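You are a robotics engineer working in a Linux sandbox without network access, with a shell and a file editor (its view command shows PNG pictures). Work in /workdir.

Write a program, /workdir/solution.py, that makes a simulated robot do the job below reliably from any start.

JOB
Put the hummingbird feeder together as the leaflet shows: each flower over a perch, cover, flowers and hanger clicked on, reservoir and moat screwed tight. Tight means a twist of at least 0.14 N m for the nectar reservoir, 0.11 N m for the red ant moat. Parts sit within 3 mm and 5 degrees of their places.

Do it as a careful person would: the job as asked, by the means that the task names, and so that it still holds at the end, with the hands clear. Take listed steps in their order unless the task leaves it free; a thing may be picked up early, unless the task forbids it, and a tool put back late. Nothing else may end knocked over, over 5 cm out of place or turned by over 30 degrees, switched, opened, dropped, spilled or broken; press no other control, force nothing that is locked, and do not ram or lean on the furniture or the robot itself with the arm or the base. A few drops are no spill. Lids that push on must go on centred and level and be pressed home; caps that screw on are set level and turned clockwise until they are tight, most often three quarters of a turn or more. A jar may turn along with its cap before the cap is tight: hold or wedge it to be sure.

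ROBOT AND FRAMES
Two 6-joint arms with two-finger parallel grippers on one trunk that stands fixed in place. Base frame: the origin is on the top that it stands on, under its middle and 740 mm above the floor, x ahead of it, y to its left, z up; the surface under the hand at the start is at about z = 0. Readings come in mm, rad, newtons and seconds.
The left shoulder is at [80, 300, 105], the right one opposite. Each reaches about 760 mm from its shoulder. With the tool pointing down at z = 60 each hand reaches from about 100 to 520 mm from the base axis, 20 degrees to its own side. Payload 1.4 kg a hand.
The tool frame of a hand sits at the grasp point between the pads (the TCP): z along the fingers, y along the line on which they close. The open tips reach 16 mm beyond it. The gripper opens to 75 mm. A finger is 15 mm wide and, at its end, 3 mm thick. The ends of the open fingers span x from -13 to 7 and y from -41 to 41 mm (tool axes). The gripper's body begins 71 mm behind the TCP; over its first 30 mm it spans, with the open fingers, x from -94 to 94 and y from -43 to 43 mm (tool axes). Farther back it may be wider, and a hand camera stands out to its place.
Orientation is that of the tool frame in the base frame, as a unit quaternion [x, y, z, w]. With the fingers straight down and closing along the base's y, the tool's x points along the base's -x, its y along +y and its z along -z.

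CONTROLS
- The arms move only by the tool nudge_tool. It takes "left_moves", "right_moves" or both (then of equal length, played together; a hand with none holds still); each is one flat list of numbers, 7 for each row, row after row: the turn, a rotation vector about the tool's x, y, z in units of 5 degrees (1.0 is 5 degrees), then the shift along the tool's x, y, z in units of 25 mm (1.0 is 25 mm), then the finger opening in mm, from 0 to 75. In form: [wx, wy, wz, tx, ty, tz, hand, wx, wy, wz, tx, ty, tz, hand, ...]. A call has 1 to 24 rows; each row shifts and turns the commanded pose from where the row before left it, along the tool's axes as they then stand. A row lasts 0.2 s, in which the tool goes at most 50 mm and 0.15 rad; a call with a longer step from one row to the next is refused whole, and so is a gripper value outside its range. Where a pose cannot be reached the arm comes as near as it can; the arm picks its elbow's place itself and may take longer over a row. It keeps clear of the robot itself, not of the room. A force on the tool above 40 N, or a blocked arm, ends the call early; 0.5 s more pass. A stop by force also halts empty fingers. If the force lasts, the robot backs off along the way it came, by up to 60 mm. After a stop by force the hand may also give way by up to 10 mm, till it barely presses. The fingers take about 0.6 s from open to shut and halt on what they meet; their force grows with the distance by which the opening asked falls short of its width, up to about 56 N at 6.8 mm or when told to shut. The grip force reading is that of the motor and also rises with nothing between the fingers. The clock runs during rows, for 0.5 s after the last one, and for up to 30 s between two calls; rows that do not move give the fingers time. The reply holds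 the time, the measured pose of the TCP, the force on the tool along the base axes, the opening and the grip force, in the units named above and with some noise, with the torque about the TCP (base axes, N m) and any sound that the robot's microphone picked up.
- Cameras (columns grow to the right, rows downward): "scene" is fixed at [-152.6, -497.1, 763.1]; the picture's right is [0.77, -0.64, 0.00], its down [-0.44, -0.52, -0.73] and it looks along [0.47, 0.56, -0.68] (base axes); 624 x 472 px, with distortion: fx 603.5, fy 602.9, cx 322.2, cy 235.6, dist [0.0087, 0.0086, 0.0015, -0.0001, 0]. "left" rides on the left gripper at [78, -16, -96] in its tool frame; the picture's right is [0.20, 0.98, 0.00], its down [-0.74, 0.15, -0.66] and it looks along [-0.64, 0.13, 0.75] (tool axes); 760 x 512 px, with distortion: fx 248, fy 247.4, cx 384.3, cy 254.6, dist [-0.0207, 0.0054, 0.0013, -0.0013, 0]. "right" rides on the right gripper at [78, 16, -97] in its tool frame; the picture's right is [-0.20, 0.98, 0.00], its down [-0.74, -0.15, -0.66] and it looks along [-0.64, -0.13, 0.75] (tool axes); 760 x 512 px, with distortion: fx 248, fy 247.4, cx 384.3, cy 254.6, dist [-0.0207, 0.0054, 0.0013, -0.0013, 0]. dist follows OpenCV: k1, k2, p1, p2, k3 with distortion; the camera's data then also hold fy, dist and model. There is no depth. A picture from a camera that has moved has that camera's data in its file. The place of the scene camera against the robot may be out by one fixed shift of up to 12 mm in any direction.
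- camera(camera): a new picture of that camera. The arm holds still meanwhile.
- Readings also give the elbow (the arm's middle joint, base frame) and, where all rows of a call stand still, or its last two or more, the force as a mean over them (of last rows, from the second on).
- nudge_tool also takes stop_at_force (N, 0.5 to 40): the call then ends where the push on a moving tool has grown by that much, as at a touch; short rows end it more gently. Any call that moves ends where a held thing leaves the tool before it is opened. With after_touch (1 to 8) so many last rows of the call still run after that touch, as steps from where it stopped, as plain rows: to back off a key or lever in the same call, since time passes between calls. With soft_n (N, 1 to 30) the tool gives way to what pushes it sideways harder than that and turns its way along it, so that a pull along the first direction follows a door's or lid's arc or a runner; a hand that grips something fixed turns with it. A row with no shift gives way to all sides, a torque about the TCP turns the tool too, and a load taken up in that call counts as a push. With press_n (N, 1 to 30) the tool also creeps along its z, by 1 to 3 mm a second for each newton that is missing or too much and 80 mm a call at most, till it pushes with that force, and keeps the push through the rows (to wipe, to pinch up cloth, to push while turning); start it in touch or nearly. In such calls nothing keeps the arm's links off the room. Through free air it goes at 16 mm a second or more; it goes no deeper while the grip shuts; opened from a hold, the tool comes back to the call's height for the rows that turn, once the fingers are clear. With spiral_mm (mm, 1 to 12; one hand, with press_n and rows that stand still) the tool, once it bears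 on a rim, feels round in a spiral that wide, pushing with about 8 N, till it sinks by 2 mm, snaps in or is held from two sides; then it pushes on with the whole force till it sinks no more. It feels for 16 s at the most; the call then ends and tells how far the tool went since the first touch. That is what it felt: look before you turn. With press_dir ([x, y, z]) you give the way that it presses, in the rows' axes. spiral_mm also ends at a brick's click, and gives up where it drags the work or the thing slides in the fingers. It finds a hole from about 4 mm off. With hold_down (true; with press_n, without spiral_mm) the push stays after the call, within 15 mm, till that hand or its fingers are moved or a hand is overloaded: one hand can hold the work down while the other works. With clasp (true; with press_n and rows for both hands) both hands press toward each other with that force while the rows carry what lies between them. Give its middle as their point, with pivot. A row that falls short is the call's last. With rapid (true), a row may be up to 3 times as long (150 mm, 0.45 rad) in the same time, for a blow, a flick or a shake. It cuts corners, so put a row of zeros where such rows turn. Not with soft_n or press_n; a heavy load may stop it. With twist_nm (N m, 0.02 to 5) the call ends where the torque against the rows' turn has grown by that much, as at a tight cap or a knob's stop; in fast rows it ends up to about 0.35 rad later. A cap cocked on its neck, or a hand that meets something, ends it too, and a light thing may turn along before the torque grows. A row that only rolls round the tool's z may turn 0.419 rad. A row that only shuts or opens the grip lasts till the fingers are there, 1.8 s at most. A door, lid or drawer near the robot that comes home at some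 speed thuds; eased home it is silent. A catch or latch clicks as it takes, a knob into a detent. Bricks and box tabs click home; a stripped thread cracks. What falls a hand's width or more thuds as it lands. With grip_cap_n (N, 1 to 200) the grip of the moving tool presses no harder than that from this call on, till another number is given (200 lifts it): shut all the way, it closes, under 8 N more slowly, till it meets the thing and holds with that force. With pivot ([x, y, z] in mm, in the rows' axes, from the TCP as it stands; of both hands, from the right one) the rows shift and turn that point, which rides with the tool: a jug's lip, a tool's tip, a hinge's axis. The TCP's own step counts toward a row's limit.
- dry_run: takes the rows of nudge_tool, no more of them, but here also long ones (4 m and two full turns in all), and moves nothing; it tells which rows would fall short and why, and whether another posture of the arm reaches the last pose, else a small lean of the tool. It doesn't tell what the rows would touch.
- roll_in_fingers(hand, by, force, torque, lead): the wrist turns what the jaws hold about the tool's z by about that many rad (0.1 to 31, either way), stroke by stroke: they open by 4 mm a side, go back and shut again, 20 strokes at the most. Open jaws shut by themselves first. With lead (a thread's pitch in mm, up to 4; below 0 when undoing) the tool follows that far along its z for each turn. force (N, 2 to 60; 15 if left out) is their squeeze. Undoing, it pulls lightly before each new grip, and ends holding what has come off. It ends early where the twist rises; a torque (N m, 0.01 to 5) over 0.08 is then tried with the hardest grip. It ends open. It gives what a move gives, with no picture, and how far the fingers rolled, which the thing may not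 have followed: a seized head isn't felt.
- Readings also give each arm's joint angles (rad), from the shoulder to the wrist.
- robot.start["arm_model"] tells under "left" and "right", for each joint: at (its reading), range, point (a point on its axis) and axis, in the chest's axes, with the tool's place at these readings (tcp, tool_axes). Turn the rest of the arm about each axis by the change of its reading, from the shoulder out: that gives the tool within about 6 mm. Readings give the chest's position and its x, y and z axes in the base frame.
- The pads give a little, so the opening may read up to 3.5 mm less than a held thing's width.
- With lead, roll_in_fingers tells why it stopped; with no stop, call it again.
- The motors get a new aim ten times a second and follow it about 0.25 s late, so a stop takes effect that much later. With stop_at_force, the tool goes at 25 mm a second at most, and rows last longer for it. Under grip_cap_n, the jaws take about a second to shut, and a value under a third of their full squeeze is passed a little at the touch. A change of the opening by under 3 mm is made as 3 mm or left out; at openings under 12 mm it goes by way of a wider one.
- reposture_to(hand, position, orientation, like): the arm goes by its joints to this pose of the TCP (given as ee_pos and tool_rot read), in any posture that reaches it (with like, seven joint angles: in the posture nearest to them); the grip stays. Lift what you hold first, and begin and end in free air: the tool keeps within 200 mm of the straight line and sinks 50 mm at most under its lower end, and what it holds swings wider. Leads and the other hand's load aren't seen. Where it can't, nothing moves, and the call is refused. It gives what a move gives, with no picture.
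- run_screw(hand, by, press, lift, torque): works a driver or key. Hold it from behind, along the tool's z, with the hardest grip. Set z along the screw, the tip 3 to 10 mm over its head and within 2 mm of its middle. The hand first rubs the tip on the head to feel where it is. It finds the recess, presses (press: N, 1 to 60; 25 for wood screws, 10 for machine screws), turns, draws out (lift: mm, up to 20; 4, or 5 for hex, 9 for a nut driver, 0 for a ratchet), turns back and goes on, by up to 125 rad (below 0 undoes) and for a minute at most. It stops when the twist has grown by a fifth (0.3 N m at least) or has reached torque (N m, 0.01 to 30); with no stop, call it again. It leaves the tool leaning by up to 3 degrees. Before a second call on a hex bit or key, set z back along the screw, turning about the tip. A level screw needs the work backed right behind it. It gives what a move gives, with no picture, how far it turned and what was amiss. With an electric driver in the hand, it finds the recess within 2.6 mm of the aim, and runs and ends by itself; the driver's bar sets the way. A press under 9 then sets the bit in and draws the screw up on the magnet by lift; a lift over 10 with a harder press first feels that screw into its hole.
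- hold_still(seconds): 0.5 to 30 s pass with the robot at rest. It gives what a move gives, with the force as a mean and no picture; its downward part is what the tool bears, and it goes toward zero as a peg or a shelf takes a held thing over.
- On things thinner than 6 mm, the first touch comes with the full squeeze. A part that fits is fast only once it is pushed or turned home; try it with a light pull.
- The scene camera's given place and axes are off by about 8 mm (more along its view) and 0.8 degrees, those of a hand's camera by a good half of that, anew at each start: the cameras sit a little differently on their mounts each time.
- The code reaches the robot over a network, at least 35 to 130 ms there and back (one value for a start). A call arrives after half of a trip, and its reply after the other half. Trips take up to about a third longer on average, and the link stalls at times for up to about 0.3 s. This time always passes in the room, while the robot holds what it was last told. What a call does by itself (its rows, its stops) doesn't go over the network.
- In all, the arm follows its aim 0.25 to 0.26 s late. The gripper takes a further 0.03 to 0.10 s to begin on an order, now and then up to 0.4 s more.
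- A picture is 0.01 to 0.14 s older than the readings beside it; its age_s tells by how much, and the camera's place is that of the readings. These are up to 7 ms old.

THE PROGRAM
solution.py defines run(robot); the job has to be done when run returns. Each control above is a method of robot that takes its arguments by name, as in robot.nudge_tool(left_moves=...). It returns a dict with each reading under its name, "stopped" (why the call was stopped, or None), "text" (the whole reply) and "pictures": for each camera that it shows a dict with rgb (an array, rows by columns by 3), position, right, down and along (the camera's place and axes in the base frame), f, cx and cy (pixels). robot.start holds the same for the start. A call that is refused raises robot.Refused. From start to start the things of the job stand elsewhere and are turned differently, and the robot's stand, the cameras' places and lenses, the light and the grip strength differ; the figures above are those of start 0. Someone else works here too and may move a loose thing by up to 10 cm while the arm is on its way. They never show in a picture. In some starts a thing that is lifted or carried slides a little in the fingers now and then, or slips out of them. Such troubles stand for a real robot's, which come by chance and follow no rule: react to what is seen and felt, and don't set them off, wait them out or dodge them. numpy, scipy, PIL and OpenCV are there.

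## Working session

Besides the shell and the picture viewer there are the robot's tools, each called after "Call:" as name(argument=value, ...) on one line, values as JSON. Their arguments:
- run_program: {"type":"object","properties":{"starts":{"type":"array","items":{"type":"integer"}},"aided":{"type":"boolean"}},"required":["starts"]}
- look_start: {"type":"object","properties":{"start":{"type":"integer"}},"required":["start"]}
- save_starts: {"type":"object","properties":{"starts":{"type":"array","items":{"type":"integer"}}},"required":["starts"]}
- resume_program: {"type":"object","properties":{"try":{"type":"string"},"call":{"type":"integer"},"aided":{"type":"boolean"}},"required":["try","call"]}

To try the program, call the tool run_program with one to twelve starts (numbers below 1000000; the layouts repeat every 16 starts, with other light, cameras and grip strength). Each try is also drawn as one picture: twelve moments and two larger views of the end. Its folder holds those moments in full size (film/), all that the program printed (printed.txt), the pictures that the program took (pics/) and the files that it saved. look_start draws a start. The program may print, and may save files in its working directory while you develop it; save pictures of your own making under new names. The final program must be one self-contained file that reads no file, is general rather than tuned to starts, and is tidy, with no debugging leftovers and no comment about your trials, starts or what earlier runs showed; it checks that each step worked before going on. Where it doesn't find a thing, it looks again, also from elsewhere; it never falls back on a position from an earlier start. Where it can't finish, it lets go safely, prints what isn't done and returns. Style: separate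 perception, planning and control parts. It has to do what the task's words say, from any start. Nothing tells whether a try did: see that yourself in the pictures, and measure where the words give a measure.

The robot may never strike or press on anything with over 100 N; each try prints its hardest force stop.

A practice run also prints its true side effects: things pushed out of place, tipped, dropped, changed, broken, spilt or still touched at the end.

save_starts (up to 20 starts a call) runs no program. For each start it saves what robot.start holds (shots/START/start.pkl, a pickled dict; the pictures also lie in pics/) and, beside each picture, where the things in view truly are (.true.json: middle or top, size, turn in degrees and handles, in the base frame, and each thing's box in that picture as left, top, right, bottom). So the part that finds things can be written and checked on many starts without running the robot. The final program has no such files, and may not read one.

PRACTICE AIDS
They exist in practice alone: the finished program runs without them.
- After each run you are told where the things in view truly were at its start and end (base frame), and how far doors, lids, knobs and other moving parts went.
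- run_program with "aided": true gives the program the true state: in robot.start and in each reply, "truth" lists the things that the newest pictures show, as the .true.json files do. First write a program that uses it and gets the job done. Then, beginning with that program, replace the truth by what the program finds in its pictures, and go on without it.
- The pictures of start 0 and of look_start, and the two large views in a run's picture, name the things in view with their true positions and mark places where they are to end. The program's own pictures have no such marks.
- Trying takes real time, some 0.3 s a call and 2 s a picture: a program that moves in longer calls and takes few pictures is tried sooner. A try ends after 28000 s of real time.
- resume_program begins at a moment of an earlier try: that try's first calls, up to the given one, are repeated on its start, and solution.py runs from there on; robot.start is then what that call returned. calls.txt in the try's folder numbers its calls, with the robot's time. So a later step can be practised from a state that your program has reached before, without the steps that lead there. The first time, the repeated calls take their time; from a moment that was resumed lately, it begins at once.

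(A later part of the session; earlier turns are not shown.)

Call:
run_program(starts=[240,241,242,243,244,245,246,247,254,255])

```text
start 240: the program ran to its end; ended at 1619 s after 708 calls; force stops 0; side effects: none; picture: runs/094_start240/film.png
truly, at the start (base frame, mm): feeder basin middle [250.0, 21.0, 13.0], turned -64.0 degrees; white baffle ring middle [422.0, 457.0, 9.0], turned -120.0 degrees; green perch middle [169.0, 316.0, 10.0], turned 160.0 degrees; green perch middle [328.0, 389.0, 10.0], turned 97.0 degrees; green perch middle [349.0, -336.0, 10.0], turned 141.0 degrees; green perch middle [431.0, 35.0, 10.0], turned -166.0 degrees; feeder cover middle [364.0, 266.0, 15.0], turned -87.0 degrees; yellow flower port middle [219.0, 187.0, 11.0], turned -86.0 degrees; yellow flower port middle [216.0, -201.0, 11.0], turned -122.0 degrees; yellow flower port middle [419.0, 105.0, 11.0], turned -137.0 degrees; yellow flower port middle [360.0, -244.0, 11.0], turned -26.0 degrees; nectar reservoir middle [155.0, -69.0, 29.0], turned -58.0 degrees; red ant moat middle [445.0, -286.0, 20.0], turned -120.0 degrees; hanger middle [447.0, -42.0, 8.0], turned 2.0 degrees; drying block middle [410.0, -150.0, 13.0], turned -90.0 degrees; leaflet middle [614.0, 20.0, 133.0], turned -90.0 degrees
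truly, at the end (base frame, mm): feeder basin middle [252.0, 18.0, 13.0], turned -14.0 degrees; white baffle ring middle [253.0, 18.0, 13.0], turned -89.0 degrees; green perch middle [336.0, 68.0, 14.0], turned 31.0 degrees; green perch middle [202.0, 102.0, 14.0], turned 121.0 degrees; green perch middle [302.0, -66.0, 14.0], turned -59.0 degrees; green perch middle [168.0, -32.0, 14.0], turned -149.0 degrees; feeder cover middle [252.0, 18.0, 34.0], turned -14.0 degrees; yellow flower port middle [227.0, 60.0, 42.0], turned -53.0 degrees; yellow flower port middle [294.0, 43.0, 41.0], turned 14.0 degrees; yellow flower port middle [277.0, -24.0, 41.0], turned 65.0 degrees; yellow flower port middle [210.0, -7.0, 41.0], turned -18.0 degrees; nectar reservoir middle [252.0, 18.0, 107.0], turned -155.0 degrees; red ant moat middle [252.0, 18.0, 189.0], turned -91.0 degrees; hanger middle [252.0, 18.0, 229.0], turned 110.0 degrees; drying block middle [410.0, -150.0, 13.0], turned -90.0 degrees
The feeder is put together.

start 241: the program ran to its end; ended at 1760 s after 733 calls; force stops 0; side effects: none; picture: runs/094_start241/film.png
truly, at the start (base frame, mm): feeder basin middle [371.0, 39.0, 13.0], turned 85.0 degrees; white baffle ring middle [202.0, 350.0, 9.0], turned 52.0 degrees; green perch middle [262.0, 474.0, 10.0], turned 130.0 degrees; green perch middle [276.0, -252.0, 10.0], turned -179.0 degrees; green perch middle [293.0, -110.0, 10.0], turned 149.0 degrees; feeder cover middle [357.0, 274.0, 15.0], turned 6.0 degrees; yellow flower port middle [423.0, 160.0, 11.0], turned -155.0 degrees; yellow flower port middle [115.0, -177.0, 11.0], turned 41.0 degrees; yellow flower port middle [471.0, -306.0, 11.0], turned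 128.0 degrees; yellow flower port middle [231.0, 132.0, 11.0], turned 110.0 degrees; nectar reservoir middle [402.0, -343.0, 28.0], turned -103.0 degrees; red ant moat middle [481.0, -220.0, 20.0], turned -100.0 degrees; hanger middle [483.0, 250.0, 8.0], turned -97.0 degrees; drying block middle [460.0, -100.0, 13.0], turned -90.0 degrees; leaflet middle [664.0, 70.0, 133.0], turned -90.0 degrees
truly, at the end (base frame, mm): feeder basin middle [305.0, 50.0, 13.0], turned -21.0 degrees; green perch middle [394.0, 90.0, 14.0], turned 24.0 degrees; green perch middle [346.0, -39.0, 14.0], turned -66.0 degrees; green perch middle [216.0, 9.0, 14.0], turned -156.0 degrees; feeder cover middle [305.0, 50.0, 34.0], turned -111.0 degrees; yellow flower port middle [325.0, 5.0, 42.0], turned -132.0 degrees; yellow flower port middle [285.0, 94.0, 41.0], turned 95.0 degrees; yellow flower port middle [260.0, 29.0, 41.0], turned 89.0 degrees; yellow flower port middle [349.0, 70.0, 41.0], turned -173.0 degrees; nectar reservoir middle [305.0, 50.0, 107.0], turned 117.0 degrees; red ant moat middle [305.0, 50.0, 189.0], turned -99.0 degrees; hanger middle [305.0, 50.0, 229.0], turned -13.0 degrees; drying block middle [460.0, -100.0, 13.0], turned -90.0 degrees
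The feeder is put together.

start 242: the program ran to its end; ended at 1692 s after 714 calls; force stops 0; side effects: none; picture: runs/094_start242/film.png
truly, at the start (base frame, mm): feeder basin middle [314.0, -204.0, 13.0], turned -180.0 degrees; white baffle ring middle [157.0, -186.0, 9.0], turned -79.0 degrees; green perch middle [139.0, 99.0, 10.0], turned -38.0 degrees; green perch middle [451.0, 212.0, 10.0], turned 80.0 degrees; green perch middle [81.0, -445.0, 10.0], turned 22.0 degrees; green perch middle [541.0, -446.0, 10.0], turned -80.0 degrees; feeder cover middle [406.0, 51.0, 15.0], turned -97.0 degrees; yellow flower port middle [159.0, -83.0, 11.0], turned -35.0 degrees; yellow flower port middle [274.0, -363.0, 11.0], turned 137.0 degrees; yellow flower port middle [253.0, -100.0, 11.0], turned -9.0 degrees; yellow flower port middle [176.0, -308.0, 11.0], turned -62.0 degrees; nectar reservoir middle [327.0, -576.0, 29.0], turned -34.0 degrees; red ant moat middle [449.0, -163.0, 20.0], turned 38.0 degrees; hanger middle [329.0, -76.0, 8.0], turned 2.0 degrees; drying block middle [410.0, -350.0, 13.0], turned -90.0 degrees; leaflet middle [614.0, -180.0, 133.0], turned -90.0 degrees
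truly, at the end (base frame, mm): feeder basin middle [301.0, 32.0, 13.0], turned 84.0 degrees; white baffle ring middle [301.0, 31.0, 13.0], turned 156.0 degrees; green perch middle [363.0, -44.0, 14.0], turned -51.0 degrees; green perch middle [239.0, 107.0, 14.0], turned 129.0 degrees; green perch middle [226.0, -30.0, 14.0], turned -141.0 degrees; green perch middle [377.0, 94.0, 14.0], turned 39.0 degrees; feeder cover middle [301.0, 32.0, 34.0], turned -96.0 degrees; yellow flower port middle [332.0, -6.0, 42.0], turned 94.0 degrees; yellow flower port middle [270.0, 70.0, 42.0], turned 173.0 degrees; yellow flower port middle [339.0, 63.0, 41.0], turned 59.0 degrees; nectar reservoir middle [301.0, 32.0, 107.0], turned 79.0 degrees; red ant moat middle [301.0, 32.0, 189.0], turned -78.0 degrees; hanger middle [301.0, 32.0, 229.0], turned -152.0 degrees; drying block middle [410.0, -350.0, 13.0], turned -90.0 degrees; leaflet middle [614.0, -180.0, 133.0], turned -90.0 degrees
The feeder is put together.

start 243: the program ran to its end; ended at 1625 s after 716 calls; force stops 0; side effects: none; picture: runs/094_start243/film.png
truly, at the start (base frame, mm): feeder basin middle [263.0, -73.0, 13.0], turned 61.0 degrees; white baffle ring middle [501.0, -208.0, 9.0], turned 172.0 degrees; green perch middle [224.0, 364.0, 10.0], turned 14.0 degrees; green perch middle [179.0, 188.0, 10.0], turned 50.0 degrees; green perch middle [401.0, -391.0, 10.0], turned 128.0 degrees; green perch middle [309.0, -529.0, 10.0], turned 42.0 degrees; feeder cover middle [407.0, 154.0, 15.0], turned 107.0 degrees; yellow flower port middle [255.0, -304.0, 11.0], turned 51.0 degrees; yellow flower port middle [177.0, -404.0, 11.0], turned 18.0 degrees; yellow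 flower port middle [314.0, -251.0, 11.0], turned 108.0 degrees; yellow flower port middle [481.0, -19.0, 11.0], turned -14.0 degrees; nectar reservoir middle [489.0, -365.0, 29.0], turned 84.0 degrees; red ant moat middle [623.0, -413.0, 20.0], turned 161.0 degrees; hanger middle [460.0, -89.0, 8.0], turned 117.0 degrees; drying block middle [460.0, -300.0, 13.0], turned -90.0 degrees; leaflet middle [664.0, -130.0, 133.0], turned -90.0 degrees
truly, at the end (base frame, mm): feeder basin middle [253.0, -10.0, 13.0], turned -52.0 degrees; green perch middle [265.0, 87.0, 14.0], turned 83.0 degrees; green perch middle [241.0, -107.0, 14.0], turned -97.0 degrees; green perch middle [350.0, -22.0, 14.0], turned -7.0 degrees; green perch middle [156.0, 2.0, 14.0], turned 173.0 degrees; feeder cover middle [253.0, -10.0, 34.0], turned -52.0 degrees; yellow flower port middle [301.0, -16.0, 41.0], turned 39.0 degrees; yellow flower port middle [259.0, 39.0, 41.0], turned 43.0 degrees; yellow flower port middle [204.0, -4.0, 41.0], turned -8.0 degrees; yellow flower port middle [247.0, -59.0, 41.0], turned -114.0 degrees; nectar reservoir middle [253.0, -10.0, 107.0], turned 66.0 degrees; red ant moat middle [253.0, -10.0, 189.0], turned 121.0 degrees; drying block middle [460.0, -301.0, 13.0], turned -90.0 degrees; leaflet middle [664.0, -130.0, 133.0], turned -90.0 degrees
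Trying again: the basin slipped out of the fingers.
The feeder is put together.

start 244: the program ran to its end; ended at 1690 s after 719 calls; force stops 0; side effects: none; picture: runs/094_start244/film.png
truly, at the start (base frame, mm): feeder basin middle [422.0, 68.0, 13.0], turned 2.0 degrees; white baffle ring middle [205.0, 199.0, 9.0], turned 176.0 degrees; green perch middle [248.0, 330.0, 10.0], turned -98.0 degrees; green perch middle [287.0, 492.0, 10.0], turned 3.0 degrees; green perch middle [432.0, -394.0, 10.0], turned -50.0 degrees; green perch middle [332.0, -291.0, 10.0], turned 117.0 degrees; feeder cover middle [588.0, 364.0, 15.0], turned -161.0 degrees; yellow flower port middle [443.0, -237.0, 11.0], turned -141.0 degrees; yellow flower port middle [477.0, -54.0, 11.0], turned -85.0 degrees; yellow flower port middle [139.0, -88.0, 11.0], turned -62.0 degrees; yellow flower port middle [323.0, -113.0, 11.0], turned 134.0 degrees; nectar reservoir middle [234.0, 2.0, 29.0], turned 16.0 degrees; red ant moat middle [357.0, -216.0, 20.0], turned -20.0 degrees; hanger middle [281.0, 121.0, 8.0], turned -105.0 degrees; drying block middle [460.0, -150.0, 13.0], turned -90.0 degrees; leaflet middle [660.0, 25.0, 133.0], turned -91.0 degrees
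truly, at the end (base frame, mm): feeder basin middle [257.0, 5.0, 13.0], turned -13.0 degrees; green perch middle [309.0, -78.0, 14.0], turned -58.0 degrees; green perch middle [205.0, 87.0, 14.0], turned 122.0 degrees; green perch middle [340.0, 57.0, 14.0], turned 32.0 degrees; green perch middle [174.0, -47.0, 14.0], turned -148.0 degrees; feeder cover middle [257.0, 5.0, 34.0], turned 78.0 degrees; yellow flower port middle [231.0, 46.0, 41.0], turned 75.0 degrees; yellow flower port middle [298.0, 31.0, 42.0], turned 54.0 degrees; yellow flower port middle [284.0, -37.0, 41.0], turned 30.0 degrees; yellow flower port middle [216.0, -22.0, 41.0], turned 144.0 degrees; nectar reservoir middle [257.0, 5.0, 107.0], turned -16.0 degrees; red ant moat middle [257.0, 5.0, 189.0], turned 31.0 degrees; hanger middle [257.0, 5.0, 229.0], turned -160.0 degrees; drying block middle [460.0, -150.0, 13.0], turned -90.0 degrees
The feeder is put together.

start 245: the program ran to its end; ended at 1520 s after 664 calls; force stops 0; side effects: none; picture: runs/094_start245/film.png
truly, at the start (base frame, mm): feeder basin middle [332.0, -14.0, 13.0], turned -94.0 degrees; white baffle ring middle [307.0, 214.0, 9.0], turned 155.0 degrees; green perch middle [495.0, 65.0, 10.0], turned 79.0 degrees; green perch middle [344.0, 437.0, 10.0], turned -78.0 degrees; green perch middle [142.0, -243.0, 10.0], turned -77.0 degrees; green perch middle [259.0, -201.0, 10.0], turned 31.0 degrees; feeder cover middle [497.0, 467.0, 15.0], turned -127.0 degrees; yellow flower port middle [387.0, -356.0, 11.0], turned 127.0 degrees; yellow flower port middle [276.0, -307.0, 11.0], turned -122.0 degrees; yellow flower port middle [497.0, -362.0, 11.0], turned 151.0 degrees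; yellow flower port middle [275.0, 115.0, 11.0], turned -108.0 degrees; nectar reservoir middle [452.0, -119.0, 28.0], turned -85.0 degrees; red ant moat middle [584.0, -359.0, 20.0], turned -84.0 degrees; hanger middle [128.0, -62.0, 8.0], turned -92.0 degrees; drying block middle [460.0, -200.0, 13.0], turned -90.0 degrees; leaflet middle [662.0, -18.0, 133.0], turned -91.0 degrees
truly, at the end (base frame, mm): feeder basin middle [308.0, -5.0, 13.0], turned 144.0 degrees; green perch middle [325.0, -102.0, 14.0], turned -81.0 degrees; green perch middle [292.0, 91.0, 14.0], turned 99.0 degrees; green perch middle [405.0, 11.0, 14.0], turned 9.0 degrees; green perch middle [212.0, -22.0, 14.0], turned -171.0 degrees; feeder cover middle [308.0, -5.0, 34.0], turned 144.0 degrees; yellow flower port middle [357.0, 2.0, 41.0], turned -70.0 degrees; yellow flower port middle [260.0, -13.0, 41.0], turned -140.0 degrees; yellow flower port middle [301.0, 43.0, 41.0], turned 88.0 degrees; yellow flower port middle [316.0, -54.0, 42.0], turned 51.0 degrees; nectar reservoir middle [308.0, -5.0, 107.0], turned 93.0 degrees; red ant moat middle [308.0, -5.0, 189.0], turned -20.0 degrees; hanger middle [308.0, -5.0, 229.0], turned -18.0 degrees; drying block middle [460.0, -200.0, 13.0], turned -90.0 degrees
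Trying again: the fingers don't get round the perch.
The feeder is put together.

start 246: the program ran to its end; ended at 1750 s after 719 calls; force stops 0; side effects: none; picture: runs/094_start246/film.png
truly, at the start (base frame, mm): feeder basin middle [350.0, -30.0, 13.0], turned -90.0 degrees; white baffle ring middle [174.0, 327.0, 9.0], turned -5.0 degrees; green perch middle [324.0, 451.0, 10.0], turned -96.0 degrees; green perch middle [545.0, 325.0, 10.0], turned -169.0 degrees; green perch middle [565.0, -212.0, 10.0], turned -178.0 degrees; green perch middle [283.0, -320.0, 10.0], turned 60.0 degrees; feeder cover middle [425.0, 208.0, 15.0], turned -88.0 degrees; yellow flower port middle [169.0, -71.0, 11.0], turned -65.0 degrees; yellow flower port middle [237.0, -409.0, 11.0], turned -22.0 degrees; yellow flower port middle [238.0, -224.0, 11.0], turned 162.0 degrees; yellow flower port middle [249.0, 130.0, 11.0], turned 70.0 degrees; nectar reservoir middle [596.0, -333.0, 29.0], turned -177.0 degrees; red ant moat middle [686.0, -269.0, 20.0], turned 22.0 degrees; hanger middle [334.0, 98.0, 8.0], turned 89.0 degrees; drying block middle [460.0, -200.0, 13.0], turned -90.0 degrees; leaflet middle [660.0, 49.0, 133.0], turned -88.0 degrees
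truly, at the end (base frame, mm): feeder basin middle [289.0, -21.0, 13.0], turned 135.0 degrees; white baffle ring middle [289.0, -20.0, 13.0], turned 102.0 degrees; green perch middle [289.0, 77.0, 14.0], turned 90.0 degrees; green perch middle [289.0, -118.0, 14.0], turned -90.0 degrees; green perch middle [387.0, -21.0, 14.0], turned 0.0 degrees; green perch middle [191.0, -20.0, 14.0], turned 180.0 degrees; feeder cover middle [289.0, -21.0, 34.0], turned 135.0 degrees; yellow flower port middle [338.0, -21.0, 41.0], turned -160.0 degrees; yellow flower port middle [289.0, 28.0, 41.0], turned -23.0 degrees; yellow flower port middle [240.0, -20.0, 41.0], turned 171.0 degrees; yellow flower port middle [288.0, -70.0, 42.0], turned -140.0 degrees; nectar reservoir middle [289.0, -21.0, 107.0], turned 21.0 degrees; red ant moat middle [289.0, -21.0, 189.0], turned 76.0 degrees; hanger middle [289.0, -21.0, 229.0], turned 95.0 degrees; drying block middle [460.0, -200.0, 13.0], turned -90.0 degrees
The feeder is put together.

start 247: the program ran to its end; ended at 1615 s after 688 calls; force stops 0; side effects: none; picture: runs/094_start247/film.png
truly, at the start (base frame, mm): feeder basin middle [275.0, 17.0, 13.0], turned -167.0 degrees; white baffle ring middle [102.0, 109.0, 9.0], turned -64.0 degrees; green perch middle [552.0, 349.0, 10.0], turned -131.0 degrees; green perch middle [210.0, -396.0, 10.0], turned -130.0 degrees; green perch middle [418.0, -94.0, 10.0], turned -76.0 degrees; feeder cover middle [442.0, 209.0, 15.0], turned -95.0 degrees; yellow flower port middle [516.0, -287.0, 11.0], turned -113.0 degrees; yellow flower port middle [208.0, -148.0, 11.0], turned -103.0 degrees; yellow flower port middle [516.0, -345.0,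 11.0], turned -176.0 degrees; yellow flower port middle [295.0, -169.0, 11.0], turned -116.0 degrees; nectar reservoir middle [358.0, -300.0, 29.0], turned 66.0 degrees; red ant moat middle [363.0, -175.0, 20.0], turned -46.0 degrees; hanger middle [460.0, 16.0, 8.0], turned -152.0 degrees; drying block middle [460.0, -200.0, 13.0], turned -90.0 degrees; leaflet middle [653.0, -64.0, 133.0], turned -90.0 degrees
truly, at the end (base frame, mm): feeder basin middle [298.0, 13.0, 13.0], turned 163.0 degrees; white baffle ring middle [298.0, 13.0, 13.0], turned -18.0 degrees; green perch middle [251.0, 99.0, 14.0], turned 118.0 degrees; green perch middle [345.0, -72.0, 14.0], turned -62.0 degrees; green perch middle [212.0, -34.0, 14.0], turned -152.0 degrees; green perch middle [384.0, 60.0, 14.0], turned 28.0 degrees; feeder cover middle [298.0, 13.0, 34.0], turned -107.0 degrees; yellow flower port middle [341.0, 36.0, 41.0], turned -121.0 degrees; yellow flower port middle [275.0, 56.0, 41.0], turned 149.0 degrees; yellow flower port middle [321.0, -30.0, 41.0], turned -173.0 degrees; yellow flower port middle [255.0, -10.0, 41.0], turned -59.0 degrees; nectar reservoir middle [298.0, 13.0, 107.0], turned 67.0 degrees; red ant moat middle [298.0, 13.0, 189.0], turned -167.0 degrees; hanger middle [298.0, 13.0, 229.0], turned -27.0 degrees; drying block middle [460.0, -200.0, 13.0], turned -90.0 degrees
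Trying again: the perch lies otherwise than was thought.
The feeder is put together.

start 254: the program ran to its end; ended at 5296 s after 1840 calls; force stops 2, the hardest at 40 N; side effects: none; picture: runs/094_start254/film.png
truly, at the start (base frame, mm): feeder basin middle [376.0, -42.0, 13.0], turned -1.0 degrees; white baffle ring middle [260.0, -197.0, 9.0], turned 39.0 degrees; green perch middle [47.0, -90.0, 10.0], turned 147.0 degrees; green perch middle [494.0, -397.0, 10.0], turned 95.0 degrees; green perch middle [314.0, -360.0, 10.0], turned 16.0 degrees; feeder cover middle [189.0, 161.0, 15.0], turned 88.0 degrees; yellow flower port middle [613.0, -383.0, 11.0], turned 22.0 degrees; yellow flower port middle [702.0, -351.0, 11.0], turned 72.0 degrees; yellow flower port middle [350.0, -235.0, 11.0], turned -177.0 degrees; yellow flower port middle [667.0, -245.0, 11.0], turned -138.0 degrees; nectar reservoir middle [368.0, -428.0, 29.0], turned 63.0 degrees; red ant moat middle [729.0, -177.0, 20.0], turned 24.0 degrees; hanger middle [198.0, -109.0, 8.0], turned -123.0 degrees; drying block middle [537.0, -170.0, 13.0], turned -45.0 degrees; leaflet middle [561.0, 95.0, 133.0], turned -45.0 degrees
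truly, at the end (base frame, mm): feeder basin middle [277.0, 3.0, 13.0], turned 86.0 degrees; green perch middle [329.0, -102.0, 15.0], turned -60.0 degrees; green perch middle [315.0, -81.0, 10.0], turned -59.0 degrees; green perch middle [235.0, 95.0, 10.0], turned 114.0 degrees; feeder cover middle [277.0, 3.0, 34.0], turned -4.0 degrees; yellow flower port middle [245.0, 40.0, 41.0], turned 77.0 degrees; yellow flower port middle [309.0, -34.0, 42.0], turned -7.0 degrees; yellow flower port middle [315.0, 35.0, 41.0], turned -131.0 degrees; yellow flower port middle [240.0, -29.0, 41.0], turned -37.0 degrees; nectar reservoir middle [277.0, 3.0, 107.0], turned 53.0 degrees; red ant moat middle [277.0, 3.0, 189.0], turned -18.0 degrees; hanger middle [277.0, 3.0, 229.0], turned -13.0 degrees; drying block middle [537.0, -170.0, 13.0], turned -45.0 degrees; leaflet middle [561.0, 95.0, 133.0], turned -45.0 degrees
Trying again: the cover lies otherwise than was thought.
Trying again: the fingers missed the cover.
Trying again: the cover didn't show plainly.
Trying again: the cover didn't show plainly.
Trying again: the cover didn't show plainly.
Trying again: the cover or the feeder has shifted.
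Trying again: the cover didn't show plainly.
Trying again: the cover didn't show plainly.
Trying again: the cover doesn't show where it was let go.
Trying again: no cover in sight.
Trying again: the cover didn't show plainly.
Trying again: no cover in sight.
Trying again: the perch lies otherwise than was thought.
Trying again: the perch didn't show plainly.
Trying again: the perch isn't where it was.
Trying again: the perch lies otherwise than was thought.
Trying again: the perch or the feeder has shifted.
Trying again: the perch doesn't show where it was let go.
Trying again: the perch doesn't show where it was let go.
Trying again: the perch doesn't show where it was let go.
Trying again: the perch doesn't show where it was let go.
Trying again: the perch or the feeder has shifted.
Trying again: the perch or the feeder has shifted.
Trying again: the perch didn't show plainly.
Trying again: the perch didn't show plainly.
Trying again: the left arm fell short.
Trying again: the left arm fell short.
Trying again: the perch or the feeder has shifted.
Trying again: no way to move the perch.
Trying again: the perch didn't show plainly.
Trying again: the perch didn't show plainly.
Trying again: the perch didn't show plainly.
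Trying again: the perch didn't show plainly.
Giving up: the perch didn't show plainly. Not done: perch.

start 255: the program ran to its end; ended at 1712 s after 703 calls; force stops 0; side effects: none; picture: runs/094_start255/film.png
truly, at the start (base frame, mm): feeder basin middle [267.0, 96.0, 13.0], turned -41.0 degrees; white baffle ring middle [407.0, 454.0, 9.0], turned 14.0 degrees; green perch middle [142.0, 341.0, 10.0], turned -167.0 degrees; green perch middle [212.0, 365.0, 10.0], turned -64.0 degrees; green perch middle [209.0, -238.0, 10.0], turned 158.0 degrees; green perch middle [476.0, -274.0, 10.0], turned -180.0 degrees; feeder cover middle [455.0, 310.0, 15.0], turned -96.0 degrees; yellow flower port middle [471.0, -192.0, 11.0], turned -86.0 degrees; yellow flower port middle [448.0, 193.0, 11.0], turned -119.0 degrees; yellow flower port middle [315.0, -58.0, 11.0], turned 120.0 degrees; yellow flower port middle [203.0, -53.0, 11.0], turned -64.0 degrees; nectar reservoir middle [259.0, -147.0, 29.0], turned 78.0 degrees; red ant moat middle [345.0, -352.0, 20.0], turned 105.0 degrees; hanger middle [238.0, 256.0, 8.0], turned -84.0 degrees; drying block middle [460.0, -100.0, 13.0], turned -90.0 degrees; leaflet middle [668.0, 62.0, 133.0], turned -90.0 degrees
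truly, at the end (base frame, mm): feeder basin middle [297.0, 56.0, 13.0], turned 79.0 degrees; green perch middle [242.0, 138.0, 14.0], turned 124.0 degrees; green perch middle [351.0, -25.0, 14.0], turned -56.0 degrees; green perch middle [378.0, 111.0, 14.0], turned 34.0 degrees; feeder cover middle [297.0, 56.0, 34.0], turned 78.0 degrees; yellow flower port middle [323.0, 15.0, 41.0], turned -71.0 degrees; yellow flower port middle [338.0, 83.0, 42.0], turned 146.0 degrees; yellow flower port middle [270.0, 97.0, 41.0], turned 69.0 degrees; nectar reservoir middle [297.0, 56.0, 107.0], turned 103.0 degrees; red ant moat middle [297.0, 56.0, 189.0], turned 162.0 degrees; hanger middle [297.0, 56.0, 229.0], turned 103.0 degrees; drying block middle [460.0, -100.0, 13.0], turned -90.0 degrees
The feeder is put together.
```

```bash
cd /workdir; cmp solution.py dev/versions/094.py && echo same; ls runs/094_start254 runs/094_start254/film; grep -n -i "stop" runs/094_start254/calls.txt | grep -v "stop_at_force" | head; for s in 241 242 243 255; do ls runs/094_start$s/pics | tail -4; done
```

```text
same
runs/094_start254:
calls.txt
film
film.png
pics
printed.txt
solution.py

runs/094_start254/film:
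00_0s.png
01_136s.png
02_225s.png
03_451s.png
04_878s.png
05_1352s.png
06_1685s.png
07_2316s.png
08_3168s.png
09_4112s.png
10_4570s.png
11_5296s.png
787_left.json
787_left.png
790_left.json
790_left.png
767_left.json
767_left.png
769_right.json
769_right.png
767_right.json
767_right.png
769_left.json
769_left.png
755_left.json
755_left.png
758_left.json
758_left.png
```

View /workdir/runs/094_start254/film.png

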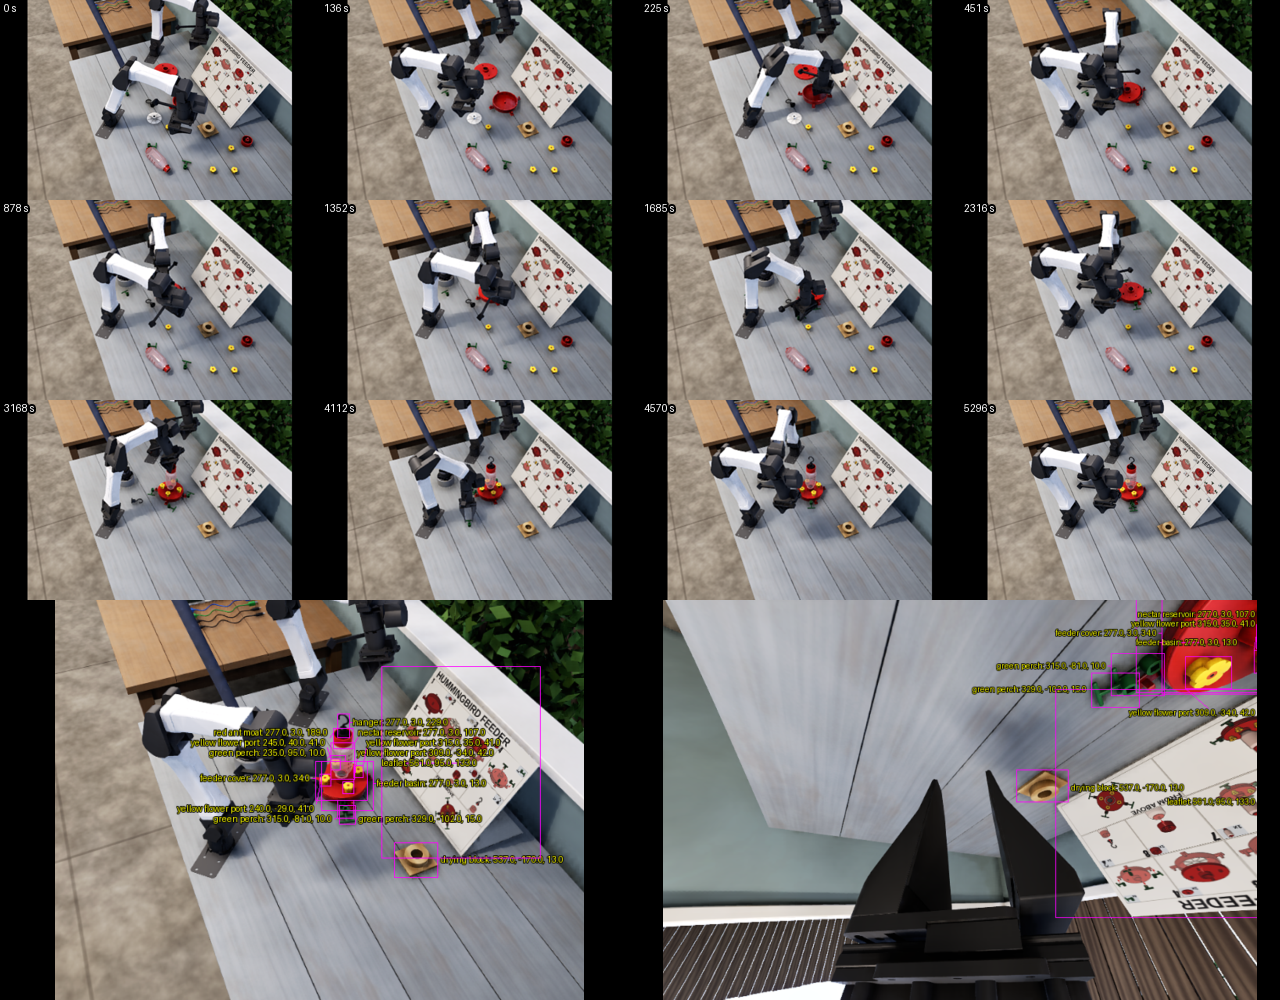

